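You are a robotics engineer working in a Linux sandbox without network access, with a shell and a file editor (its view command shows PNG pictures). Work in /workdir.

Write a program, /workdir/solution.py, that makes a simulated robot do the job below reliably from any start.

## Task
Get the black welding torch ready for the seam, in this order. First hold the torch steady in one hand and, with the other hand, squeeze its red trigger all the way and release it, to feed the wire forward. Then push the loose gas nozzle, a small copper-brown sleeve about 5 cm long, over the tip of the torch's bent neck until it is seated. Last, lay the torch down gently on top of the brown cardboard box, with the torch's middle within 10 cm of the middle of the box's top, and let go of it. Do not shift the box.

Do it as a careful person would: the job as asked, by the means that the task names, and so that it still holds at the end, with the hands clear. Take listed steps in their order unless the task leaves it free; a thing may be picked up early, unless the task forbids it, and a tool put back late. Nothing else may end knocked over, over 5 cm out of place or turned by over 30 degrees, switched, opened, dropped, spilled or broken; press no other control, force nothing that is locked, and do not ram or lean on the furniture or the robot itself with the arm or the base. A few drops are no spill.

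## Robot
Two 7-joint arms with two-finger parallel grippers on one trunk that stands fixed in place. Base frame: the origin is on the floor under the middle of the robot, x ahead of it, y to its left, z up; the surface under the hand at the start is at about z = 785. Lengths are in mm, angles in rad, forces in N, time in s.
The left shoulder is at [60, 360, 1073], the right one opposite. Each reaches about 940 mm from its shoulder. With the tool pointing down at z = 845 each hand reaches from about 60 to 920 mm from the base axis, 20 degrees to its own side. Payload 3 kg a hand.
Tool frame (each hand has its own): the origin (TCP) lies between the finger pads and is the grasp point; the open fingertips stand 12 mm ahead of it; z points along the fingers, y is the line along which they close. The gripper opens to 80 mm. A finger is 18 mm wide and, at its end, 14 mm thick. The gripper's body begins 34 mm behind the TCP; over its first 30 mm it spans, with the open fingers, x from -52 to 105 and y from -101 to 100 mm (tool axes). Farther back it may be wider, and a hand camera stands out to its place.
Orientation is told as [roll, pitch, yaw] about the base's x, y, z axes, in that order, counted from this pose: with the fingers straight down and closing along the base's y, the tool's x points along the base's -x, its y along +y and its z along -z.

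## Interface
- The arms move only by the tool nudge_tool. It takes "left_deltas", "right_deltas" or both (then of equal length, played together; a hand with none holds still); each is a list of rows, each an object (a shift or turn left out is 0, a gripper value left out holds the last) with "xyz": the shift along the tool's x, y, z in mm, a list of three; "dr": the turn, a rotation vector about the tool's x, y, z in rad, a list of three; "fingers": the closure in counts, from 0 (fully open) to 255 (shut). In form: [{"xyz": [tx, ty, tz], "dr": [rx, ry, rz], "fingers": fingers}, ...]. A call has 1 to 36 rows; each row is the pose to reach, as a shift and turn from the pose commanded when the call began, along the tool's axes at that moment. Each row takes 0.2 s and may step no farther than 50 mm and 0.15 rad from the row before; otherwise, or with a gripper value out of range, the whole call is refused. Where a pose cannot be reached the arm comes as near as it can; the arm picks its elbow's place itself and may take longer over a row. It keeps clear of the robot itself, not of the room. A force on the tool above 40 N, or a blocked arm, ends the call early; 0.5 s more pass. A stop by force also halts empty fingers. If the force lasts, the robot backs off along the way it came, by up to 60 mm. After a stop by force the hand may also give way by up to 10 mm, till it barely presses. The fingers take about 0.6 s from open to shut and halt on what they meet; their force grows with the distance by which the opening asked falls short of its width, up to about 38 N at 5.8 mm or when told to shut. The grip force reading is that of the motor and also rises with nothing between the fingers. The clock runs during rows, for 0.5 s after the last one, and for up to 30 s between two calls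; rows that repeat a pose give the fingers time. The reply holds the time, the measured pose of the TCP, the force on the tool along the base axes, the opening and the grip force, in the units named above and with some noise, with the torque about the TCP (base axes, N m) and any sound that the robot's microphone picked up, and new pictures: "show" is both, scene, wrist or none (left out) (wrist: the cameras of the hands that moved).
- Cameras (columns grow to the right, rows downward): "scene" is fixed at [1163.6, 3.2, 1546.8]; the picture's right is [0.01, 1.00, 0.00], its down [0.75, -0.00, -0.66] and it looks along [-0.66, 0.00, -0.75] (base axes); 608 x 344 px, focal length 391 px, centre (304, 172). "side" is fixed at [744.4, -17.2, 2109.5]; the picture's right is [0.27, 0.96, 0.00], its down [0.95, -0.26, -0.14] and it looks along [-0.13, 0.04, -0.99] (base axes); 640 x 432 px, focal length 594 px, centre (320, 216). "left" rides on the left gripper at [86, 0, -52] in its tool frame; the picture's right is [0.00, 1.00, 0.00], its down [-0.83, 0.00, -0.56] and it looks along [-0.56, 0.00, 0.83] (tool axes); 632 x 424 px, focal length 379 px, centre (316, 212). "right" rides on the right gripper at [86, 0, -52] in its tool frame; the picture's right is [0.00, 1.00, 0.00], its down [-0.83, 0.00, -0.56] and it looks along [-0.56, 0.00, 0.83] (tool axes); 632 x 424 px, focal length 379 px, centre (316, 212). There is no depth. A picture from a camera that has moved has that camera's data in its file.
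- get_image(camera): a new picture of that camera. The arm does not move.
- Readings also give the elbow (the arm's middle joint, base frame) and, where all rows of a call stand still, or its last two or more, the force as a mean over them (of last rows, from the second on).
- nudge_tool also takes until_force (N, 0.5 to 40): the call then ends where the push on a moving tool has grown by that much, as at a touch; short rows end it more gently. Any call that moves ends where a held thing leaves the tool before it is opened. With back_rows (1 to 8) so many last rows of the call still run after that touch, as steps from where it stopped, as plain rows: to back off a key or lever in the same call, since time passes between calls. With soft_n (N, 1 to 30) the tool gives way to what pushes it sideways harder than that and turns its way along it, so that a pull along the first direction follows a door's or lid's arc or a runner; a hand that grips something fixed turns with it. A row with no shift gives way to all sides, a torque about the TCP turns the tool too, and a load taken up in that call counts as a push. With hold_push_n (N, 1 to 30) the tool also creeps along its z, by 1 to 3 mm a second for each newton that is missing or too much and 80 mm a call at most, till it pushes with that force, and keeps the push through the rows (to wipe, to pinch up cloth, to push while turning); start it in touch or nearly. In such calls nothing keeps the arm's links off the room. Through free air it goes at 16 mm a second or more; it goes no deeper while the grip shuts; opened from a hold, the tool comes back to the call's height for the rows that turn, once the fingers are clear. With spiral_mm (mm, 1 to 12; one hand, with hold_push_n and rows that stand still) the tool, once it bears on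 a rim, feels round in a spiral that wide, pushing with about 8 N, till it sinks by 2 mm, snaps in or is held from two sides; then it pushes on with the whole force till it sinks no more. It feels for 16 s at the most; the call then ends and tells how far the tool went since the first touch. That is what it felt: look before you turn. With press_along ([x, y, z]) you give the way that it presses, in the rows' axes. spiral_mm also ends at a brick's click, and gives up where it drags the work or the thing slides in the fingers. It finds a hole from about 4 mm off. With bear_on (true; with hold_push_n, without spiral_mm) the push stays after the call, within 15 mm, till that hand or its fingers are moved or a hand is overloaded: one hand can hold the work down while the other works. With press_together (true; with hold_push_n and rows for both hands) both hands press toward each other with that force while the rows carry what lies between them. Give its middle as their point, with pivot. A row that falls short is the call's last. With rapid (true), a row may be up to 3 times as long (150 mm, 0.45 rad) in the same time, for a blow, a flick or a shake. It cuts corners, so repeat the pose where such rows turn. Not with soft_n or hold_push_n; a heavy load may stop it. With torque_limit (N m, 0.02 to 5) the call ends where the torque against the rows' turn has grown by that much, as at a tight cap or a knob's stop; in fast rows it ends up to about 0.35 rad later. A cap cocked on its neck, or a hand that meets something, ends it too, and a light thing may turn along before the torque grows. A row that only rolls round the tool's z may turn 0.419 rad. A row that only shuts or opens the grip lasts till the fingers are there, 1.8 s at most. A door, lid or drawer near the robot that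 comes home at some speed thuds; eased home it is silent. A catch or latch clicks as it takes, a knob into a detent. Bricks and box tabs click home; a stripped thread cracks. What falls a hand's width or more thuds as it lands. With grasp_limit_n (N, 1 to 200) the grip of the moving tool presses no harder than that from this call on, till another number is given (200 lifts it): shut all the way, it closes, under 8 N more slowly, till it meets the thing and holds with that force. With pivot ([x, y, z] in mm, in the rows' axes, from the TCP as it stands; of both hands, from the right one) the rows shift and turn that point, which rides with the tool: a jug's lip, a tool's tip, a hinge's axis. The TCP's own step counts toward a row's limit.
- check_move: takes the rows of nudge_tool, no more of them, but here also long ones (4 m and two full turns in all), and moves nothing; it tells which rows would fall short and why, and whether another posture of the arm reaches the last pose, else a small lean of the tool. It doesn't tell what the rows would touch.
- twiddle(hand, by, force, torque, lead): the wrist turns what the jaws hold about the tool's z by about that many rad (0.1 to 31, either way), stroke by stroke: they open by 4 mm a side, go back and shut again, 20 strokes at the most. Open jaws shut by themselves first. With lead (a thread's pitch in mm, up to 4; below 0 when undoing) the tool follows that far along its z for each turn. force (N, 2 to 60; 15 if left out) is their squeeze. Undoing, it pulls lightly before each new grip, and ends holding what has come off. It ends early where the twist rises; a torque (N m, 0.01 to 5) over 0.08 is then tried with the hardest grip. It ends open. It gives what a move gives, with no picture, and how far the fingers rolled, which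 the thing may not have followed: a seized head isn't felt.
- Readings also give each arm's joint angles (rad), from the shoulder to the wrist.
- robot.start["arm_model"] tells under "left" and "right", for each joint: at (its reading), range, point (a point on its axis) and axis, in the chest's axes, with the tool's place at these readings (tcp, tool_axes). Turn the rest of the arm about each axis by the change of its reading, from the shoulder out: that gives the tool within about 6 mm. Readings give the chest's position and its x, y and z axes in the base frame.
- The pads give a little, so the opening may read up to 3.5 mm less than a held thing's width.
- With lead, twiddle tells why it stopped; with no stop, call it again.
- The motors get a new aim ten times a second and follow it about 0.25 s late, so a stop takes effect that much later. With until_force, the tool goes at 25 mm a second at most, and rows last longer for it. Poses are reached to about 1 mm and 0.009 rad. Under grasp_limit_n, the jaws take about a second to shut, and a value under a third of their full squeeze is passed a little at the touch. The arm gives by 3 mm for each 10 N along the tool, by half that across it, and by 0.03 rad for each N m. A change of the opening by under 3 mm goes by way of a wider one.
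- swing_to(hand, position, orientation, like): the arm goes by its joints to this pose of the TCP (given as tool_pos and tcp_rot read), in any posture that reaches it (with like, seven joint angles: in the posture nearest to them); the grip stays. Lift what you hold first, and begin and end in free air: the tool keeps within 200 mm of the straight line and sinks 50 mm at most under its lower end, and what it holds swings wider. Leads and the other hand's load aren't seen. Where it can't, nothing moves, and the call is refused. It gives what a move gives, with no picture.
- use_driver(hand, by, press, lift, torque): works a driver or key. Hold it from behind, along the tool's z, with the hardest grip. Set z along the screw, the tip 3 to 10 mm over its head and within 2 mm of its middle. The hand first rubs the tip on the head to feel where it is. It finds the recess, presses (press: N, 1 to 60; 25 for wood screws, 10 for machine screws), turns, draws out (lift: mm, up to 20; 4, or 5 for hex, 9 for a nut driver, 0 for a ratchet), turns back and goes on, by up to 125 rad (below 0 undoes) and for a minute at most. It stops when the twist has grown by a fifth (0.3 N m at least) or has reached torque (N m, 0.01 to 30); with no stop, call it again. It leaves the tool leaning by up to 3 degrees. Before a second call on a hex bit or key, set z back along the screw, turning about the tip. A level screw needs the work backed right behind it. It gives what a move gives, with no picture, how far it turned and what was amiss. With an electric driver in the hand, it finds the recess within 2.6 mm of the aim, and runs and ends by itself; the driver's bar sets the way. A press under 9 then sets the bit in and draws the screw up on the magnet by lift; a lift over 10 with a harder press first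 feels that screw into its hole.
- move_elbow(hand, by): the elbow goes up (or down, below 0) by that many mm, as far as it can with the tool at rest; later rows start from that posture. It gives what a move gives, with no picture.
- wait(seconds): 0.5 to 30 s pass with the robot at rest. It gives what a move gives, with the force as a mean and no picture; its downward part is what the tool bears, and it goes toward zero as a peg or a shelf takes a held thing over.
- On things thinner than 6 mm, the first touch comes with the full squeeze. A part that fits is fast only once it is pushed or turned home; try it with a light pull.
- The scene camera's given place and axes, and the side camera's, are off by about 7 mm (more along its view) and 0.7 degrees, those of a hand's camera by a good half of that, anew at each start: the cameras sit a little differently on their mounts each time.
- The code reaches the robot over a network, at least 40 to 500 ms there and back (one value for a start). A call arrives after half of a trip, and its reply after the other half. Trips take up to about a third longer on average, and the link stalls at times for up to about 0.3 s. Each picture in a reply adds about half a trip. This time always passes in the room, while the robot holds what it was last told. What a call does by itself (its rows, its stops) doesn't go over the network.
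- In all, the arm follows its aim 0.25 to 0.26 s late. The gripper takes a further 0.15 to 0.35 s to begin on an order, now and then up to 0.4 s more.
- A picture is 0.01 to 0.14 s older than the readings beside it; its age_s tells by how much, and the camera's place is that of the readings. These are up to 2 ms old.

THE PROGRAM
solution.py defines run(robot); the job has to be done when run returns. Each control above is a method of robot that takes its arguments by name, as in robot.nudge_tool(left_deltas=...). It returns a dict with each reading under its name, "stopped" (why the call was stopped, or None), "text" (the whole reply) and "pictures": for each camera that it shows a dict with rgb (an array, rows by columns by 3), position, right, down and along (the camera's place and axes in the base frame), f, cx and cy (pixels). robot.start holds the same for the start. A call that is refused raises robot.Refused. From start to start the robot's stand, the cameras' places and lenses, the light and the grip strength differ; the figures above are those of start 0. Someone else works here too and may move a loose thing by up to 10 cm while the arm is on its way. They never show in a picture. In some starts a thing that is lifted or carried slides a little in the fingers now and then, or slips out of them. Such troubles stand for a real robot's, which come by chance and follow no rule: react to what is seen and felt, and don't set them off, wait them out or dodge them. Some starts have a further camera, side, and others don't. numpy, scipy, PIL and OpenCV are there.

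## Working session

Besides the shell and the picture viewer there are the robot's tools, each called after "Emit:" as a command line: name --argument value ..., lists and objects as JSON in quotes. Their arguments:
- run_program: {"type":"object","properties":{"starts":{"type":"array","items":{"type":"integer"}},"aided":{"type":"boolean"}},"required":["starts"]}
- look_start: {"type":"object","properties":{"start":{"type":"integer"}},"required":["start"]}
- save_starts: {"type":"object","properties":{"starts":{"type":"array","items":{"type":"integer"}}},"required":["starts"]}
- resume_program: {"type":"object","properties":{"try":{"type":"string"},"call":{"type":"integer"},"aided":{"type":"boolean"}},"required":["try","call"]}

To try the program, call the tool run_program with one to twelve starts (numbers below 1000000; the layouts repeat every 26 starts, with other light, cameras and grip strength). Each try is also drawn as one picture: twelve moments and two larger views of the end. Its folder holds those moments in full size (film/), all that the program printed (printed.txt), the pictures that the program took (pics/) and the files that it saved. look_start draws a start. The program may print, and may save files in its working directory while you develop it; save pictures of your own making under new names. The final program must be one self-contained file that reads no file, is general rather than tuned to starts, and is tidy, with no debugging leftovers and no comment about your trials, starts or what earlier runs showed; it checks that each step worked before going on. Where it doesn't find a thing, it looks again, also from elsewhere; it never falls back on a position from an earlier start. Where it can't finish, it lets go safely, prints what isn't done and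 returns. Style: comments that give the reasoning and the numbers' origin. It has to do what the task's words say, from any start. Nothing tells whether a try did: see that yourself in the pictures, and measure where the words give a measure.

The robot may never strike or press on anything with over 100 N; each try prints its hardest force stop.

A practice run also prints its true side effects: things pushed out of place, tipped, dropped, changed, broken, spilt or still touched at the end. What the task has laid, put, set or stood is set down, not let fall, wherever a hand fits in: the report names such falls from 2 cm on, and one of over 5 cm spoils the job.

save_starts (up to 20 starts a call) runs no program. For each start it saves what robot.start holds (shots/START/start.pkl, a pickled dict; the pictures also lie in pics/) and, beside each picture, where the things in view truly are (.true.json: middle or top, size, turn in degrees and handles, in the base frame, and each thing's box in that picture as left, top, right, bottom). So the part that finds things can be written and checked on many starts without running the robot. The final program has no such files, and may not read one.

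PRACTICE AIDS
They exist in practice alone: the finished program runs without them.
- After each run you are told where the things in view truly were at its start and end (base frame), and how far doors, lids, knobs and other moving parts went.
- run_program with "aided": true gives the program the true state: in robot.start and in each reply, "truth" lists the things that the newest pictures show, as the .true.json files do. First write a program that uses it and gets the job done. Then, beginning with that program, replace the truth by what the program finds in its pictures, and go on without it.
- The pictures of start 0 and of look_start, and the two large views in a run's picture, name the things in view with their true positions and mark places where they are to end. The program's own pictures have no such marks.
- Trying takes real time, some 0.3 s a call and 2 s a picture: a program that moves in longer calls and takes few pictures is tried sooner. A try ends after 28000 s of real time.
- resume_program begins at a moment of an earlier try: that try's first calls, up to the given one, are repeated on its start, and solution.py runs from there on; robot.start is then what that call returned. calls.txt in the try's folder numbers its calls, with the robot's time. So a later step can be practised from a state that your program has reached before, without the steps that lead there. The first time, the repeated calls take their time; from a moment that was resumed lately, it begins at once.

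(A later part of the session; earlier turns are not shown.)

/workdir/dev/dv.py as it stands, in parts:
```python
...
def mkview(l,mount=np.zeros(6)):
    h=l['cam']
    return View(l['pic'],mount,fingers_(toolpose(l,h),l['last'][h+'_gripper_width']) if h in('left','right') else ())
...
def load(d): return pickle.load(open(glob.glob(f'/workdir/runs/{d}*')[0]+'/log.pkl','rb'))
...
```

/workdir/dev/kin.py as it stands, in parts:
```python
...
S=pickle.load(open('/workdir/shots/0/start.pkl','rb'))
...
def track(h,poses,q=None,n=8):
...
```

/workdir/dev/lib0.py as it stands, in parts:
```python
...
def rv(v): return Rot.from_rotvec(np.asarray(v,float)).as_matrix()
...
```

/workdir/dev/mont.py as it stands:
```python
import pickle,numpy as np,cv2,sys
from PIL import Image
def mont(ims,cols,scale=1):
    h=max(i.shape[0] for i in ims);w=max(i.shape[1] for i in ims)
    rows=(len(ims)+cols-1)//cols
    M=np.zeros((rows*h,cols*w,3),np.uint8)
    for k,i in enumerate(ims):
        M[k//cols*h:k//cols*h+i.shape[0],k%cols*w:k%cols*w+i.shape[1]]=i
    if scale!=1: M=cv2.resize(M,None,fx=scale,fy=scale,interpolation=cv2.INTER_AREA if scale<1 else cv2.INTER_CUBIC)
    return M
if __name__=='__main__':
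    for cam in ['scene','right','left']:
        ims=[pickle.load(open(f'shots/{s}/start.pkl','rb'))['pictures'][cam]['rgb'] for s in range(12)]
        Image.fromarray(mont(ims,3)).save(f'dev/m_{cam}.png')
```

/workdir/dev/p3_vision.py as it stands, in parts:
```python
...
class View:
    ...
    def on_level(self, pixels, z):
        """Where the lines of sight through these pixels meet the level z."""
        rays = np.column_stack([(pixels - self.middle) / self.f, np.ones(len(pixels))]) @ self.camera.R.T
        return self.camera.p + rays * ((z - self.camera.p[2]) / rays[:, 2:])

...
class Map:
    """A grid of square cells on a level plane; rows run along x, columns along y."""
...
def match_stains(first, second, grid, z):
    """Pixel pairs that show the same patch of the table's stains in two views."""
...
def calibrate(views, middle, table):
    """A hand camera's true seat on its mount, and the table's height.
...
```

```bash
cd /workdir; cat dev/e4.py; echo ------; cat dev/e6.py; echo -----; cat dev/e8.py; echo ----; cat dev/ex.py dev/dv.py dev/show.py dev/kin.py dev/t2.py
```

```text
def run(robot):
    b=Bot(robot);Z=np.array([0,0,1.])
    U=az(130.5);V=np.cross(Z,U);O=np.array([559.9,-55.8,803.5]);T=np.c_[U,V,Z]
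    lean=np.radians(4);ug=-62
    R=frame(-(Z*np.cos(lean)+V*np.sin(lean)),U)
    G=O+ug*U
    b.move('left',[560,330,1060],R0)
    b.move('right',G-100*R[:,2],R,fingers=70)
    b.move('right',G-25*R[:,2],R,step=20,hold=2)
    b.move('right',G,R,step=5,hold=2,until_force=6)
    b.grip('right',255)
    b.snap('right','gripped')
    for z in (10,30,100):
        b.move('right',G+z*Z,R,step=10,hold=3);inhand(b)
    rel=T.T@R
    G2=np.array([590,-60,945.])
    for a,r in ((145,0),(155,-30),(165,-60),(170,-90)):
        T2=np.c_[az(a),az(a+90),Z]@rv([np.radians(r),0,0])
        b.move('right',G2,T2@rel,step=20,turn=.08,hold=3);inhand(b)
    b.snap('scene','rolled');b.snap('right','rolled');print(b.last['right_joint angles'])
    Rl=frame(T2[:,2],T2[:,0]);P=G2+T2@[-28-ug,6,0]
    b.move('left',P+[0,200,40],frame(az(-90,-40),T2[:,0]))
    b.move('left',P+T2@[-40,0,-130],Rl,hold=2);b.snap('left','pre')
    b.move('left',P+T2@[0,0,-70],Rl,hold=2);b.snap('left','pre')
    b.move('left',P,Rl,step=10,hold=2,until_force=5);b.snap('left','at');b.snap('right','at');print(b.last['left_joint angles'])
    b.grip('left',80,n=2)
    b.grip('left',255,n=2);inhand(b)
    b.grip('left',0,n=2);inhand(b)
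    b.move('left',P+T2@[0,0,-100],Rl,step=20)
    b.move('left',P+T2@[170,50,-150],Rl,hold=2);b.snap('left','tip')
    b.move('left',P+[0,250,40],frame(az(-90,-40),T2[:,0]))
    for a,r in ((155,-30),(130,0),(110,0),(90,0),(75,0)):
        T2=np.c_[az(a),az(a+90),Z]@rv([np.radians(r),0,0])
        b.move('right',G2 if a>120 else [550,-60,900],T2@rel,step=20,turn=.08,hold=3);inhand(b)
    b.snap('side','work')
    b.move('right',[550,-60,800],T2@rel,step=10,until_force=8);inhand(b)
    b.grip('right',70);inhand(b)
    b.move('right',[550,-60,900],T2@rel);tr(b);b.snap('side','released');b.snap('scene','released')
    b.save()
------
def az(a,e=0): a,e=np.radians([a,e]); return np.array([np.cos(a)*np.cos(e),np.sin(a)*np.cos(e),np.sin(e)])
def eul(R): return np.degrees(Rotation.from_matrix(R).as_euler('xyz')).round(1)
def run(robot):
    rd=dict(robot.start)
    rd.update(robot.wait(seconds=.5))
    L,R=Hand(robot,rd,'left'),Hand(robot,rd,'right')
    R.go(Pose(np.array([550,-60,1000.]),R.pose.R))
    R.go(Pose(np.array([480,-380,1100.]),DOWN),fingers=0)
    L.go(Pose(np.array([540,300,1100.]),DOWN))
    for h,tg,s in ((L,np.array([600,190,785.]),1),(R,np.array([560,-20,785.]),-1)):
        V=[]
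        for d,yaw,pitch,roll,dx,dy in [(400,0,.55,0,0,0),(288,-1.29,-.2,.2,60,-80),(286,1.3,-.2,-.19,31,80),(398,-.64,.7,.45,-60,-78)][:4 if s>0 else 3]:
            h.go(camera_pose(tg+[dx,dy*s,0],d,yaw*s,pitch,roll*s));V.append(h.look())
        h.mount,z,n=calibrate(V,tg,785);say(h.name,h.mount,z,n)
        if h is L: N,q=find_standing_nozzle(V,785);say('nozzle',N.p,q)
        else: T,q=find_torch(V,785);say('torch',T.p,eul(T.R),q)
        h.go(Pose(np.array([480,380*s,1100.]),DOWN))
    say(repr(L.mount.tolist()),repr(R.mount.tolist()),T.p.tolist(),T.R.tolist(),N.p.tolist())
    # left takes the nozzle
    G=Pose(N.p-[0,0,20],axes(-Z,az(270)))
    L.go(G.shifted(60*Z),fingers=closure(45),within=1);L.look()
    L.go(G,step=8,until_force=5,within=.8)
    L.grip(SHUT);L.look()
    L.go(G.shifted(60*Z),step=10);L.look()
    L.go(Pose(np.array([500,340,950.]),axes(az(-52,-30),Z)),step=25);L.look()
    # right takes the neck
    u=T.R[:,0];g=Pose(T.at(85*X),axes(-Z,-u))
    R.go(g.shifted(100*Z),fingers=closure(45),within=1);R.look()
    R.go(g,step=8,until_force=5,within=.8)
    R.grip(SHUT);R.look()
    side=unit(np.cross(u,Z));rear=T.at(-125*X)
    for a in (4,8,12,15):
        R.go(g.turned(np.radians(a)*side,rear),step=8);R.force()
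    R.look()
    T2=R.pose*(g.inverse()*T);tip=T2.at(tip_line(80));d=T2.R@TIP_AXIS;say('tip',tip,d)
    say(T2.p.tolist(),T2.R.tolist())
    for roll in (-.8,.8,0):
        Rr=axes(-d,Z)@turn(roll*Z)
        L.go(Pose(tip+d*90+(50 if roll else 20)*Rr[:,0],Rr),step=25);L.look()
-----
def az(a,e=0): a,e=np.radians([a,e]); return np.array([np.cos(a)*np.cos(e),np.sin(a)*np.cos(e),np.sin(e)])
def eul(R): return np.degrees(Rotation.from_matrix(R).as_euler('xyz')).round(1)
def hands(robot):
    rd=dict(robot.start)
    rd.update(robot.wait(seconds=.5))
    L,R=Hand(robot,rd,'left'),Hand(robot,rd,'right')
    L.mount=np.array([3.25,-2.11,-8.62,-0.0054,-0.0013,0.00234]);R.mount=np.array([2.25,-2.39,5.8,-0.00638,0.00091,-0.00622])
    return L,R
def run(robot):
    L,R=hands(robot)
    T=Pose(np.array([558.88,-3.37,803.33]),np.array([[0.21507,-0.97014,-0.11213],[0.97619,0.21021,0.05359],[-0.02842,-0.12099,0.99225]]))
    N=lying_nozzle(np.array([488.7,349,794]),np.radians(-52))
    m=N.R[:,2];t=np.radians(33)
    G=Pose(N.at(22*Z)*[1,1,0]+801.5*Z,axes(-Z*np.cos(t)+m*np.sin(t),m))
    L.go(G.shifted(70*Z-60*m),fingers=closure(45),within=1);v=L.look()
    u=T.R[:,0];g=Pose(T.at(70*X),axes(-T.R[:,2],-u))
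    R.go(g.shifted(100*Z),fingers=closure(30),within=1)
    R.move(g,step=8,until_force=5)
    R.grip(SHUT)
    inr=R.pose.inverse()*T
    h=unit(u*[1,1,0]);side=unit(np.cross(h,Z));rear=T.at(-125*X)
    T2=Pose(rear+125*h,np.column_stack([h,-side,Z])).turned(np.radians(5)*side,rear)
    R.go(T2*inr.inverse(),step=6,swing=.04);R.force()
    T2=R.pose*inr;tip=T2.at(tip_line(80));d=T2.R@TIP_AXIS;say('tip',tip,d)
    L.go(G.shifted(20*Z),step=15,within=1);L.look()
    L.move(G,step=5,until_force=5)
    L.grip(SHUT);v=L.look();Ni=L.pose.inverse()*N
    L.go(G.shifted(30*Z),step=6);V=[]
    for roll in (-.6,.6,0):
        Rr=turn(roll*d)@axes(-d*np.sin(t)-Z*np.cos(t),-d)
        L.go(Pose(tip+d*65+(25 if roll else 8)*Z,Rr),step=12,swing=.08);V.append(L.look())
    pv=tip_line(70)
    T3=search(TIP,V,T2,pv,[4,4,4,.03,.03,.03],(4,2));T3,q=refine(TIP,V,T3,pv,[5,5,5,.05,.05,.05]);say('tip',T3.at(tip_line(80)),T3.R@TIP_AXIS,q)
    N2,q=refine(NOZZLE,V[-1:],L.pose*Ni,25*Z,[1,1,3,.1,.02,.001]);Ni2=L.pose.inverse()*N2;say('noz',Ni.at(53*Z),Ni2.at(53*Z),Ni.R[:,2],Ni2.R[:,2],q)
    d=T3.R@TIP_AXIS
    def tool(s): return Pose(T3.at(tip_line(s)),axes(-d,-Z*np.sign(-Ni2.R[:,0]@L.pose.R[2])))*Pose(-53*Z,np.eye(3))*Ni2.inverse()
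    say(tool(105).p,L.pose.p,eul(L.pose.R.T@tool(105).R))
    L.go(tool(105),step=5,within=.8)
    for s in (90,76,72,68,62,56,52,49,47,45.5,44,42.5,41,39.5,38):
        st=L.move(tool(s),step=2,until_force=20);F=L.force()
        say('   s',s,'at',(T3.local((L.pose*Ni2).at(53*Z))-KNEE)@TIP_AXIS,'push',F@d,'side',F-d*(F@d),'R',R.reading('mean force'),R.reading('ft_torque'))
        if s in (76,56,47,44,41,38) or st: L.look()
        if st: break
----
def az(a,e=0): a,e=np.radians([a,e]); return np.array([np.cos(a)*np.cos(e),np.sin(a)*np.cos(e),np.sin(e)])
def eul(R): return np.degrees(Rotation.from_matrix(R).as_euler('xyz')).round(1)
def hands(robot):
    rd=dict(robot.start)
    rd.update(robot.wait(seconds=.5))
    L,R=Hand(robot,rd,'left'),Hand(robot,rd,'right')
    L.mount=np.array([3.25,-2.11,-8.62,-0.0054,-0.0013,0.00234]);R.mount=np.array([2.25,-2.39,5.8,-0.00638,0.00091,-0.00622])
    return L,R
import sys,pickle,glob,time
sys.path.insert(0,'/workdir/dev')
from mont import mont
from PIL import Image
for f in sorted(glob.glob('/workdir/dev/p[0-9]_*.py')): exec(compile(open(f).read(),f,'exec'))
np.set_printoptions(precision=3,suppress=True,linewidth=170)
def rpy2R(r): return Rotation.from_euler('xyz',r).as_matrix()@DOWN
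def toolpose(l,h): return Pose(np.array(l['last'][h+'_tool_pos']),rpy2R(l['last'][h+'_tcp_rot']))
def fingers_(pose,w):
    out=[]
    for s in (1,-1):
        out.append(pose.at([[x,s*y,z] for x in(-14,14) for y in (w/2-4,w/2+19) for z in (17,-14)]+[[x,s*y,-34] for x in (-15,15) for y in (w/2,w/2+32)]))
    return out
def mkview(l,mount=np.zeros(6)):
    h=l['cam']
    return View(l['pic'],mount,fingers_(toolpose(l,h),l['last'][h+'_gripper_width']) if h in('left','right') else ())
def overlay(view,items,scale=1,crop=None):
    im=view.picture['rgb'].copy(); im[view.clear==0]//=2
    im=cv2.resize(im,None,fx=scale,fy=scale,interpolation=cv2.INTER_CUBIC); allp=[]
    for shape,pose in items:
        _,px,n,sh=(a[0] for a in project_outline(shape,view,pose.p[None],pose.R[None]))
        for q in px[sh]: cv2.circle(im,tuple((((q+.5)*scale-.5)*16).round().astype(int).tolist()),10 if scale<2 else 14,(0,255,0),-1,cv2.LINE_AA,4)
        allp+=list(px[sh])
    if crop and allp:
        c=(np.min(allp,0)+np.max(allp,0))/2*scale
        im=cv2.getRectSubPix(im,crop,tuple(c.round()))
    return im
def save(ims,cols,scale=1): Image.fromarray(mont(ims,cols,scale)).save('/workdir/dev/v.png')
def level(a): return turn(a*Z)

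def lv(l):
    h=l['cam'];P=toolpose(l,h);w=l['last'][h+'_gripper_width']
    v=View(l['pic'],l['mount'],[P.at([[x,s*(w/2+y),z] for x in(-11,11) for y,z in((-2,14),(16,14),(-2,-34),(32,-34))]) for s in(1,-1)]);v.tool=P
    return v
def load(d): return pickle.load(open(glob.glob(f'/workdir/runs/{d}*')[0]+'/log.pkl','rb'))
def eul(R): return np.degrees(Rotation.from_matrix(R).as_euler('xyz')).round(1)
import sys,pickle,numpy as np
sys.path.insert(0,'/workdir/dev')
from mont import mont
from PIL import Image
import cv2
L=pickle.load(open(sys.argv[1]+'/log.pkl','rb'))
idx=[int(a) for a in sys.argv[3].split(',')] if len(sys.argv)>3 else range(len(L))
ims=[]
for i in idx:
    im=L[i]['pic']['rgb'].copy(); cv2.putText(im,f"{i} {L[i]['tag']}",(5,16),0,.55,(255,255,0),1,cv2.LINE_AA); ims.append(im)
Image.fromarray(mont(ims,int(sys.argv[2]),float(sys.argv[4]) if len(sys.argv)>4 else 1)).save('/workdir/dev/v.png')
import pickle,numpy as np
exec(open('/workdir/dev/lib0.py').read())
from scipy.optimize import least_squares
S=pickle.load(open('/workdir/shots/0/start.pkl','rb'))
CH=np.array([0,0,1073.])
def fk(h,q,all=False):
    m=S['arm_model'][h];R=np.eye(3);t=np.zeros(3);pts=[]
    for a,p,q0,qi in zip(m['axis'],m['point'],m['at'],q):
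        pts.append(R@p+t+CH)
        Q=rv(unit(a)*(qi-q0)); t=t+R@(np.array(p)-Q@p); R=R@Q
    out=R@m['tcp']+t+CH, R@np.array(m['tool_axes']).T
    return out+(pts,) if all else out
def ik(h,p,R,q0=None,w=.3):
    m=S['arm_model'][h];lo,hi=np.array(m['range']).T
    q0=np.array(m['at'] if q0 is None else q0); mid=(lo+hi)/2
    def res(q):
        a,B=fk(h,q); return np.r_[a-p,300*Rot.from_matrix(B.T@R).as_rotvec(),w*(q-q0),3*((q-mid)/(hi-lo)*2)**5]
    r=least_squares(res,np.clip(q0,lo+1e-3,hi-1e-3),bounds=(lo,hi))
    return r.x,np.linalg.norm(r.fun[:6]),np.minimum(r.x-lo,hi-r.x).min()
def track(h,poses,q=None,n=8):
    q=np.array(S['arm_model'][h]['at']) if q is None else q
    for p,R in poses:
        a,A=fk(h,q);w=Rot.from_matrix(A.T@R).as_rotvec();worst=0
        for k in range(1,n+1):
            q,e,m=ik(h,a+(np.array(p)-a)*k/n,A@rv(w*k/n),q,3);worst=max(worst,e)
        pts=fk(h,q,True)[2]
        print(h,np.round(p),q.round(2),'err %.1f margin %.2f'%(worst,m),'elbow',pts[3].round(),'wrist',pts[4].round())
    return q
def frame(z,x):
    z=unit(z);x=unit(np.asarray(x,float)-z*np.dot(x,z));return np.c_[x,np.cross(z,x),z]
def az(a,e=0): a,e=np.radians([a,e]); return np.array([np.cos(a)*np.cos(e),np.sin(a)*np.cos(e),np.sin(e)])
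exec(open('/workdir/dev/dv.py').read())
from scipy.spatial import cKDTree
def box(lo,hi,n=5):
    g=[np.linspace(a,b,max(2,int((b-a)/n)+1)) for a,b in zip(lo,hi)]
    return np.stack(np.meshgrid(*g),-1).reshape(-1,3)
cam=box([-16,-18,-22],[16,18,4])@np.array([[.827,0,.563],[0,1,0],[-.563,0,.827]])+CAMERA_AT
cyl=np.array([[r*np.cos(a),r*np.sin(a),z] for z,r in [(-100,32),(-110,44),(-130,44),(-150,46),(-180,50),(-210,55),(-240,55)] for a in np.arange(0,6.28,.1)])
H=np.vstack([box([-26,-101,-100],[26,101,-34]),box([-52,-17,-72],[-22,17,-34]),cam,cyl])
print(cam.min(0),cam.max(0))
for a,off,grip in ((0,0,20),(30,0,20),(35,0,20),(35,0,16),(57,7.5,22),(57,7.5,16),(90,4.5,16)):
    row=[]
    for u,back in ((70,0),(80,0),(90,0),(90,10),(98,0),(98,10)):
        b=np.radians(back);R=Pose(u*X,axes(-Z*np.cos(b)+X*np.sin(b),-X))
        ar=np.radians(a);L=Pose(tip_line(44+53-grip)+off*Z,axes(-TIP_AXIS*np.cos(ar)-Z*np.sin(ar),Z*np.cos(ar)-TIP_AXIS*np.sin(ar)))
        row.append(cKDTree(R.at(H)).query(L.at(H))[0].min())
    print(a,grip,np.round(row),'lowest',L.at(H)[:,2].min().round())
```

```bash
cd /workdir; cat dev/e3.py; echo -----; cat dev/e5.py dev/e7.py dev/e9.py dev/e10.py; ls runs; cat shots/0/pics/*scene*.true.json | python3 -c "
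import json,sys
d=json.load(sys.stdin)
for t in (d if isinstance(d,list) else d.get('things',d)): print(t)"
```

```text
def run(robot):
    b=Bot(robot);Z=np.array([0,0,1.])
    U=az(130.5);V=np.cross(Z,U);O=np.array([559.9,-55.8,803.5]);T=np.c_[U,V,Z]
    lean=np.radians(12);ug=-64
    R=frame(-(Z*np.cos(lean)+V*np.sin(lean)),-U)
    G=O+ug*U
    b.move('left',[560,330,1060],R0)
    b.move('right',G-100*R[:,2],R)
    b.move('right',G-15*R[:,2],R,step=20,hold=2)
    b.move('right',G,R,step=5,hold=2,until_force=10)
    b.grip('right',255)
    b.snap('right','gripped')
    for z in (10,30,100):
        b.move('right',G+z*Z,R,step=10,hold=6)
        print(b.last['right_mean force'])
    tr(b)
    rel=T.T@R
    T1=np.c_[az(50),az(140),Z]
    b.move('right',[520,-80,930],T1@rel,step=20,turn=.08,hold=4);tr(b);b.snap('scene','yawed')
    T2=np.c_[az(0),Z,az(-90)]
    G2=np.array([520,-40,950.])
    b.move('right',G2,T2@rel,step=20,turn=.08,hold=4);tr(b);b.snap('scene','rolled');b.snap('right','rolled')
    Rl=frame(T2[:,2],-T2[:,0]);P=G2+T2@[-30-ug,6,0]
    b.move('left',P+[0,200,40],frame(az(-90,-40),-T2[:,0]))
    b.move('left',P+[40,150,0],Rl,hold=2);b.snap('left','pre')
    b.move('left',P+[0,60,0],Rl,hold=2);b.snap('left','pre')
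    b.move('left',P,Rl,step=10,hold=2,until_force=5);b.snap('left','at');b.snap('right','at')
    for f in (95,110,125,140,255):
        b.grip('left',f);print(b.last['right_force'],b.last['right_ft_torque']);tr(b)
    b.snap('left','squeezed');b.snap('scene','squeezed')
    b.grip('left',0);tr(b)
    b.move('left',P+[0,100,0],Rl,step=20)
    b.move('left',P+[200,140,70],Rl,hold=2);b.snap('left','tip')
    b.save()
-----
def run(robot):
    b=Bot(robot)
    b.move('left',[480,380,1100],R0)
    for h,s,tg in (('right',-1,[560,-110,785]),('left',1,[600,190,785])):
        for k,(d,yaw,pitch,roll) in enumerate([(400,0,.55,0),(340,.8*s,.25,-.2*s),(340,-.7*s,.3,.15*s)]):
            p,R=look_pose(tg,d,yaw,pitch,roll)
            b.move(h,p,R,hold=1);b.snap(h,f'{h}{k}')
        p,R=look_pose([720,70*s-50,785],420,-.15*s,-.1)
        b.move(h,p,R,hold=1);b.snap(h,f'{h}3')
        b.move(h,[480,380*s,1100],R0)
    b.snap('side','end')
    b.save()
def az(a,e=0): a,e=np.radians([a,e]); return np.array([np.cos(a)*np.cos(e),np.sin(a)*np.cos(e),np.sin(e)])
def eul(R): return np.degrees(Rotation.from_matrix(R).as_euler('xyz')).round(1)
def hands(robot):
    rd=dict(robot.start)
    rd.update(robot.wait(seconds=.5))
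    L,R=Hand(robot,rd,'left'),Hand(robot,rd,'right')
    L.mount=np.array([3.25,-2.11,-8.62,-0.0054,-0.0013,0.00234]);R.mount=np.array([2.25,-2.39,5.8,-0.00638,0.00091,-0.00622])
    return L,R
def run(robot):
    L,R=hands(robot)
    tg=np.array([590,220,794.])
    for d,yaw,pitch,roll in [(400,0,.55,0),(300,1,.2,0),(300,-.8,.2,0),(220,0,.3,0),(220,1.5,.0,0)]:
        L.go(camera_pose(tg,d,yaw,pitch,roll),fingers=0);L.look()
def az(a,e=0): a,e=np.radians([a,e]); return np.array([np.cos(a)*np.cos(e),np.sin(a)*np.cos(e),np.sin(e)])
def eul(R): return np.degrees(Rotation.from_matrix(R).as_euler('xyz')).round(1)
def hands(robot):
    rd=dict(robot.start)
    rd.update(robot.wait(seconds=.5))
    L,R=Hand(robot,rd,'left'),Hand(robot,rd,'right')
    L.mount=np.array([3.25,-2.11,-8.62,-0.0054,-0.0013,0.00234]);R.mount=np.array([2.25,-2.39,5.8,-0.00638,0.00091,-0.00622])
    return L,R
def run(robot):
    L,R=hands(robot)
    tip=np.array([505,220,830.]);L.go(Pose(np.array([600,330,1000.]),axes(az(-100,-20),Z)))
    L.go(aim_camera(tip,260,axes(az(-115,0),Z)).shifted(0*Z));L.look()
    robot.wait(seconds=20);L.look()
    g=R.pose
    for z in (880,865,855,845,835,825,815,808):
        R.move(Pose(np.array([550,-60,z*1.]),g.R),step=4,until_force=8);R.force();L.look()
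    R.go(g,step=10);L.look()
def az(a,e=0): a,e=np.radians([a,e]); return np.array([np.cos(a)*np.cos(e),np.sin(a)*np.cos(e),np.sin(e)])
def eul(R): return np.degrees(Rotation.from_matrix(R).as_euler('xyz')).round(1)
def hands(robot):
    rd=dict(robot.start)
    rd.update(robot.wait(seconds=.5))
    L,R=Hand(robot,rd,'left'),Hand(robot,rd,'right')
    L.mount=np.array([3.25,-2.11,-8.62,-0.0054,-0.0013,0.00234]);R.mount=np.array([2.25,-2.39,5.8,-0.00638,0.00091,-0.00622])
    return L,R
def run(robot):
    L,R=hands(robot)
    d=np.array([-.61,.79,0]);p0=L.pose
    for k in range(9):
        st=L.play([{'xyz':(-L.pose.R.T@d*x).tolist()} for x in (1,2,2)]);say(L.readings['text'].split('\n')[-2:]);F=L.force()
        say('   at',(L.pose.p-p0.p)@-d,'push',F@d,'side',F-d*(F@d),'R',R.pose.p,R.reading('mean force'),R.reading('ft_torque'));L.look()
        if F@d>31: break
003_start0
004_start0
005_start0
006_start0
007_start0
008_start101
008_start102
008_start103
008_start104
008_start105
008_start106
008_start107
008_start108
009_start0
010_start0
011_start0
012_start0
013_start0
014_start0
015_start0
016_start0
{'name': 'welding torch', 'centre': [532.0, -74.0, 804.0], 'size': [247.0, 37.0, 299.0], 'yaw': -90.0, 'tilt': 90, 'foot_top_z': [783.0, 824.0], 'box': [215, 134, 320, 231]}
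{'name': 'torch trigger', 'centre': [552.0, -84.0, 803.0], 'handles': [[557.0, -98.0, 803.0]], 'moves': 'turns', 'axis': [0.01, 0.01, 1.0], 'pivot': [542.0, -65.0, 803.0], 'now': -0.0, 'shut_open': [0.0, 8.0], 'box': [257, 178, 276, 192]}
{'name': 'wire carton', 'centre': [790.0, -10.0, 820.0], 'size': [200.0, 200.0, 70.0], 'yaw': -90.0, 'tilt': 0, 'foot_top_z': [785.0, 855.0], 'box': [241, 219, 351, 318]}
{'name': 'gas nozzle', 'centre': [600.0, 220.0, 811.0], 'size': [19.0, 19.0, 53.0], 'yaw': -90.0, 'tilt': 0, 'foot_top_z': [785.0, 838.0], 'box': [388, 188, 399, 207]}
{'name': 'butt joint plate', 'centre': [764.0, 240.0, 787.0], 'size': [150.0, 50.0, 4.0], 'yaw': -90.0, 'tilt': 0, 'foot_top_z': [785.0, 789.0], 'box': [377, 253, 451, 276]}
{'name': 'butt joint plate', 'centre': [816.0, 240.0, 787.0], 'size': [150.0, 50.0, 4.0], 'yaw': -90.0, 'tilt': 0, 'foot_top_z': [785.0, 789.0], 'box': [380, 275, 457, 300]}
{'name': 'angle bracket', 'centre': [787.0, -200.0, 804.0], 'size': [100.0, 30.0, 30.0], 'yaw': -90.0, 'tilt': 0, 'foot_top_z': [789.0, 819.0], 'box': [182, 262, 232, 282]}
{'name': 'fillet base plate', 'centre': [770.0, -200.0, 787.0], 'size': [130.0, 80.0, 4.0], 'yaw': -90.0, 'tilt': 0, 'foot_top_z': [785.0, 789.0], 'box': [175, 252, 241, 287]}
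{'name': 'box section offcut', 'centre': [830.0, 442.0, 812.0], 'size': [110.0, 80.0, 55.0], 'yaw': 0.0, 'tilt': 0, 'foot_top_z': [785.0, 840.0], 'box': [491, 256, 525, 316]}
```

View /workdir/start0/pics/000_side.png

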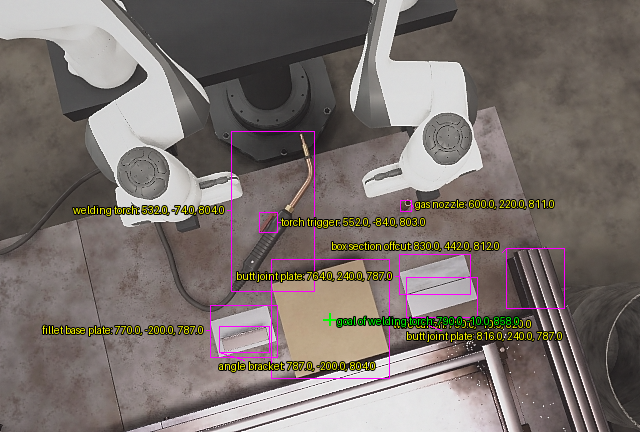

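View /workdir/start0/pics/000_scene.png

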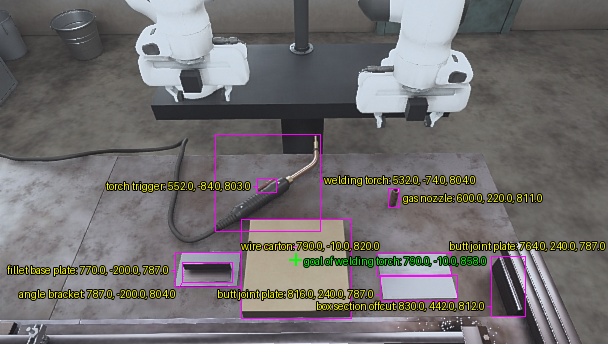

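```bash
cd /workdir; cat > dev/t.py <<'EOF'
exec(open('/workdir/dev/kin.py').read())
Z=np.array([0,0,1.])
print(np.round(S['arm_model']['right']['range'],2).tolist());print(np.round(S['arm_model']['left']['range'],2).tolist())
def P(yaw,roll=0,pitch=0): return rv(np.radians(yaw)*Z)@rv([np.radians(roll),np.radians(pitch),0])@np.diag([-1.,1,-1])
print('rear cam')
track('right',[([600,-103,900],P(65)),([600,-103,804],P(130)),([590,-60,950],P(155)),([590,-60,950],P(155,-90)),([550,-60,804],P(70)),([760,-60,880],P(50))])
print('neck cam')
track('right',[([600,-103,804],P(-50)),([590,-60,950],P(-25)),([590,-60,950],P(-25,90))])
print('left')
track('left',[([600,220,920],P(-90)),([600,220,820],P(-180,0,30)),([560,220,830],P(-210,0,0)),([500,200,830],P(-232,0,-60)),([520,200,830],P(-245,0,-60)),([520,200,830],P(-245,0,-33))])
track('left',[([600,220,820],P(0,0,30)),([560,220,830],P(60,0,0)),([500,200,830],P(128,0,-60)),([520,200,830],P(115,0,-60))])
print(P(-180,0,30).round(2),P(-232,0,-60).round(2))
EOF
python3 dev/t.py
```

```text
[[-2.86, 2.86], [-1.73, 1.73], [-2.86, 2.86], [0.1, 3.04], [-2.86, 2.86], [-0.58, 3.12], [-3.65, 2.08]]
[[-2.86, 2.86], [-1.73, 1.73], [-2.86, 2.86], [0.1, 3.04], [-2.86, 2.86], [-0.58, 3.12], [-3.65, 2.08]]
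rear cam
right [ 600 -103  900] [ 0.26  0.38  0.19  2.04 -0.1   0.74 -0.62] err 0.0 margin 1.00 elbow [ 242. -295. 1337.] wrist [ 523. -146. 1107.]
right [ 600 -103  804] [ 0.1   0.6   0.33  2.01 -0.34  0.58 -1.59] err 0.0 margin 1.02 elbow [ 299. -308. 1290.] wrist [ 531. -158. 1011.]
right [590 -60 950] [ 0.01  0.37  0.54  1.96 -0.24  0.87 -2.03] err 0.0 margin 1.07 elbow [ 239. -316. 1342.] wrist [ 521. -115. 1157.]
right [590 -60 950] [-0.98  1.73  1.2   2.33 -0.87 -0.31 -2.62] err 0.3 margin 0.00 elbow [ 295. -572.  994.] wrist [ 433. -215.  906.]
right [550 -60 804] [ 0.82  0.54 -0.26  2.11  0.26  0.52 -0.85] err 30.4 margin 0.93 elbow [ 232. -206. 1304.] wrist [ 468.  -92. 1011.]
right [760 -60 880] [ 0.62  0.93 -0.33  1.18  0.3   1.08 -0.6 ] err 0.0 margin 0.80 elbow [ 320. -208. 1199.] wrist [ 675.  -84. 1087.]
neck cam
right [ 600 -103  804] [ 0.46  0.57 -0.02  2.03  0.02  0.55  1.3 ] err 0.0 margin 0.77 elbow [ 275. -254. 1295.] wrist [ 520. -140. 1011.]
right [590 -60 950] [ 0.52  0.32 -0.    1.97  0.    0.85  0.95] err 0.0 margin 1.07 elbow [ 214. -272. 1347.] wrist [ 513. -103. 1157.]
right [590 -60 950] [-0.04  0.38  0.33  2.31  2.19  1.18 -1.27] err 0.1 margin 0.67 elbow [ 251. -340. 1337.] wrist [ 479. -237. 1034.]
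left
left [600 220 920] [ 0.08  0.24  0.17  2.18 -0.06  0.72 -1.27] err 0.0 margin 0.85 elbow [ 212.  333. 1361.] wrist [ 516.  246. 1127.]
left [600 220 820] [ 0.16  0.48 -0.03  2.17 -1.91  0.06 -1.11] err 0.2 margin 0.63 elbow [ 276.  328. 1316.] wrist [ 531.  299. 1019.]
left [560 220 830] [-0.59  0.52  0.81  2.29 -0.7   0.6  -2.91] err 0.1 margin 0.74 elbow [ 264.  425. 1319.] wrist [ 496.  280. 1037.]
left [500 200 830] [-0.17  0.97  0.82  1.67 -0.78  1.95 -3.05] err 0.0 margin 0.60 elbow [ 359.  349. 1205.] wrist [ 590.   98. 1009.]
left [520 200 830] [-0.25  1.1   1.01  1.67 -1.07  2.07 -3.13] err 0.0 margin 0.52 elbow [ 370.  366. 1176.] wrist [ 578.   78. 1010.]
left [520 200 830] [-0.65  1.12  1.28  2.   -1.21  1.71 -3.07] err 0.0 margin 0.58 elbow [ 342.  476. 1189.] wrist [ 542.  167. 1051.]
left [600 220 820] [0.15 0.67 0.08 1.73 0.07 1.26 0.19] err 0.0 margin 1.06 elbow [ 317.  315. 1269.] wrist [ 629.  236. 1043.]
left [560 220 830] [ 0.46  0.35 -0.17  2.33  0.13  0.47  1.23] err 0.0 margin 0.71 elbow [ 232.  291. 1342.] wrist [ 473.  236. 1037.]
left [500 200 830] [ 1.51  1.51 -1.3   1.69  0.63  1.84  2.07] err 0.1 margin 0.00 elbow [ 158.   48. 1071.] wrist [536.  28. 970.]
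left [520 200 830] [ 1.57  1.5  -1.28  1.74  0.56  1.65  1.97] err 0.1 margin 0.11 elbow [ 139.   43. 1073.] wrist [515.  19. 963.]
[[ 0.87  0.    0.5 ]
 [ 0.   -1.    0.  ]
 [ 0.5   0.   -0.87]] [[ 0.31 -0.79 -0.53]
 [-0.39 -0.62  0.68]
 [-0.87  0.   -0.5 ]]
```

```bash
cd /workdir; cat > dev/t3.py <<'EOF'
exec(open('/workdir/dev/dv.py').read())
for s in range(101,109):
    L=load('008_start%d'%s)
    out=[]
    for h,tg in (('right',[560,-110]),('left',[600,190])):
        V=[mkview(l) for l in L if l['cam']==h][:4]
        m,z,n=calibrate(V,tg,785)
        g=Map(tg,280,.8);pts=[]
        for k,a in enumerate(V):
            for b in V[:k]:
                p,q=match_stains(a,b,g,z)
                A,B=a.on_level(p,z),b.on_level(q,z)
                pts+=list(A[np.linalg.norm(A-B,axis=1)<.5])
        pts=np.array(pts);out.append((n,np.sort(pts[:,0])[[0,2,5]].round(),pts[:,1].max().round()))
    tr=[t for t in L[0]['last'].get('truth',[]) if t['name']=='wire carton']
    print(s,out,tr and tr[0]['centre'])
EOF
python3 dev/t3.py
```

```text
101 [(909, array([440., 440., 440.]), np.float64(138.0)), (1266, array([432., 432., 448.]), np.float64(422.0))] [790.0, -60.0, 820.0]
102 [(940, array([440., 440., 440.]), np.float64(138.0)), (1249, array([432., 432., 448.]), np.float64(438.0))] [790.0, -10.0, 820.0]
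103 [(1090, array([488., 488., 488.]), np.float64(138.0)), (1313, array([480., 496., 496.]), np.float64(422.0))] [840.0, -60.0, 820.0]
104 [(932, array([440., 440., 440.]), np.float64(138.0)), (1343, array([432., 432., 448.]), np.float64(438.0))] [790.0, -10.0, 820.0]
105 [(1064, array([488., 488., 504.]), np.float64(138.0)), (1434, array([480., 496., 496.]), np.float64(422.0))] [840.0, -60.0, 820.0]
106 [(965, array([440., 440., 440.]), np.float64(138.0)), (1405, array([432., 432., 448.]), np.float64(390.0))] [790.0, -110.0, 820.0]
107 [(912, array([440., 440., 440.]), np.float64(138.0)), (1420, array([432., 432., 448.]), np.float64(422.0))] [790.0, -60.0, 820.0]
108 [(916, array([440., 440., 440.]), np.float64(138.0)), (1286, array([432., 432., 448.]), np.float64(438.0))] [790.0, -10.0, 820.0]
```

```bash
cd /workdir; cat > dev/t.py <<'EOF'
exec(open('/workdir/dev/kin.py').read())
Z=np.array([0,0,1.])
def P(yaw,roll=0,pitch=0): return rv(np.radians(yaw)*Z)@rv([np.radians(roll),np.radians(pitch),0])@np.diag([-1.,1,-1])
print('left')
track('left',[([600,220,920],P(-90)),([600,220,820],P(-180,0,-30)),([560,220,830],P(-210,0,0)),([530,220,830],P(-230,0,33)),([500,200,830],P(-230,0,60))])
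track('left',[([600,220,820],P(0,0,-30)),([560,220,830],P(60,0,0)),([530,220,830],P(130,0,33)),([500,200,830],P(130,0,60))])
track('left',[([600,220,820],P(90,0,-30)),([560,220,830],P(100,0,20)),([500,200,830],P(130,0,60))])
EOF
python3 dev/t.py; grep -n "joint\|^\[" runs/007_start0/printed.txt | head; grep -a "joint" runs/015_start0/*.txt | tail -3 | cut -c1-300; python3 - <<'EOF'
import pickle
for r in ('013','015'):
    L=pickle.load(open(f'/workdir/runs/{r}_start0/log.pkl','rb'))
    for l in L[:8]: print(r,l['tag'][:14],l['cam'],l['last']['left_tool_pos'],l['last']['left_tcp_rot'],l['last']['left_joint angles'],l['last']['left_elbow'])
EOF
```

```text
left
left [600 220 920] [ 0.08  0.24  0.17  2.18 -0.06  0.72 -1.27] err 0.0 margin 0.85 elbow [ 212.  333. 1361.] wrist [ 516.  246. 1127.]
left [600 220 820] [-0.15  0.72  0.42  1.72 -0.16  1.26 -2.81] err 0.0 margin 0.84 elbow [ 327.  365. 1260.] wrist [ 631.  249. 1041.]
left [560 220 830] [-0.47  0.46  0.7   2.3  -0.58  0.55 -2.99] err 0.0 margin 0.66 elbow [ 260.  403. 1328.] wrist [ 491.  275. 1037.]
left [530 220 830] [-0.39  0.48  0.35  2.52 -1.08 -0.35 -3.01] err 0.2 margin 0.22 elbow [ 270.  416. 1317.] wrist [419. 370. 956.]
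left [500 200 830] [-0.93  0.91  0.73  2.61 -0.92 -0.58 -3.65] err 38.5 margin 0.00 elbow [ 276.  556. 1219.] wrist [355. 365. 886.]
left [600 220 820] [ 0.78  0.54 -0.56  2.43 -0.37 -0.28  0.74] err 0.1 margin 0.29 elbow [ 250.  234. 1307.] wrist [440. 279. 967.]
left [560 220 830] [ 0.6   0.36 -0.31  2.32  0.24  0.48  1.15] err 0.0 margin 0.71 elbow [ 227.  275. 1340.] wrist [ 472.  229. 1037.]
left [530 220 830] [ 0.39  0.29 -0.06  2.43  1.85  0.31  0.83] err 0.0 margin 0.61 elbow [ 219.  299. 1352.] wrist [ 440.  226. 1036.]
left [500 200 830] [ 0.32  0.27 -0.11  2.61  2.34  0.87  0.24] err 0.0 margin 0.43 elbow [ 217.  318. 1356.] wrist [ 396.  291. 1008.]
left [600 220 820] [ 1.16  0.74 -0.81  2.04  0.06  0.78  1.96] err 0.1 margin 0.12 elbow [ 217.  150. 1268.] wrist [ 519.  146. 1016.]
left [560 220 830] [ 1.05  0.49 -0.79  2.3   1.22  0.69  1.03] err 0.0 margin 0.73 elbow [ 211.  217. 1325.] wrist [ 481.  235. 1040.]
left [500 200 830] [ 0.9   0.33 -0.66  2.63  2.37  0.99  0.37] err 0.0 margin 0.40 elbow [ 202.  262. 1350.] wrist [ 387.  286. 1005.]
20:[-0.604, 0.719, 0.873, 2.162, 1.653, 1.037, -1.215]
25:[0.187, 0.614, 0.232, 1.955, 1.669, 1.353, -1.005]
013 5  left [459.0, 417.8, 871.3] [-0.002, 0.574, 2.091] [-0.211, 0.002, -0.037, 2.695, 1.159, 0.606, 0.812] [140.9, 377.4, 1390.5]
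013 7  right [459.2, 418.0, 870.8] [-0.002, 0.574, 2.091] [-0.211, 0.003, -0.038, 2.693, 1.159, 0.606, 0.81] [140.5, 377.8, 1390.0]
013 10  right [459.1, 418.0, 870.8] [-0.002, 0.574, 2.091] [-0.211, 0.003, -0.038, 2.695, 1.159, 0.606, 0.81] [140.5, 377.8, 1390.0]
013 13  right [459.1, 418.1, 870.8] [-0.002, 0.572, 2.091] [-0.211, 0.003, -0.038, 2.695, 1.159, 0.606, 0.81] [140.5, 377.8, 1390.0]
013 20  left [492.4, 348.1, 801.9] [0.0, 0.572, -0.958] [0.058, 0.398, 0.094, 2.304, -0.552, 0.942, -0.363] [257.2, 341.1, 1332.7]
013 22  left [491.7, 348.8, 832.6] [-0.002, 0.572, -0.958] [0.052, 0.319, 0.106, 2.321, -0.522, 0.997, -0.401] [236.5, 342.9, 1347.0]
013 25  left [497.4, 234.0, 863.0] [-0.672, 0.444, 1.86] [-0.588, 0.185, 0.808, 2.557, -2.848, 0.347, -1.286] [187.2, 373.2, 1374.4]
013 27  left [497.0, 233.3, 861.4] [0.677, 0.443, 2.602] [-1.504, 1.391, 1.281, 2.492, -0.979, 0.705, -3.285] [158.1, 671.6, 1105.4]
015 5  left [449.2, 399.8, 871.8] [0.005, 0.581, 2.241] [-0.143, -0.045, -0.023, 2.759, 1.346, 0.517, 0.838] [125.7, 371.8, 1392.3]
015 15  left [486.3, 351.8, 821.9] [-0.002, 0.572, 2.23] [-0.061, 0.195, 0.059, 2.601, 1.632, 0.433, 0.668] [200.6, 361.4, 1365.0]
015 18  left [485.5, 352.3, 802.6] [0.002, 0.576, 2.237] [-0.066, 0.26, 0.058, 2.573, 1.709, 0.44, 0.583] [223.1, 366.8, 1356.4]
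015 21  left [498.2, 234.4, 860.4] [-0.675, 0.448, 1.866] [1.974, 1.035, -1.302, 2.651, 2.552, 0.632, 0.682] [22.8, 69.3, 1215.3]
015 23  left [495.8, 232.6, 861.9] [0.672, 0.452, 2.59] [1.271, 0.592, -1.234, 2.447, 1.497, 1.353, 1.422] [191.3, 190.2, 1324.3]
015 25  left [497.5, 234.3, 844.0] [0.009, 0.56, 2.238] [1.653, 0.668, -1.321, 2.597, 1.909, 0.871, 1.056] [121.7, 141.3, 1308.0]
015 34  left [520.3, 205.0, 836.8] [0.009, 0.578, 2.253] [1.604, 0.714, -1.232, 2.512, 1.962, 0.855, 1.107] [128.6, 129.5, 1294.3]
015 43  left [532.2, 190.5, 837.1] [0.002, 0.578, 2.253] [1.592, 0.737, -1.206, 2.466, 1.965, 0.843, 1.141] [129.7, 122.0, 1285.2]
```

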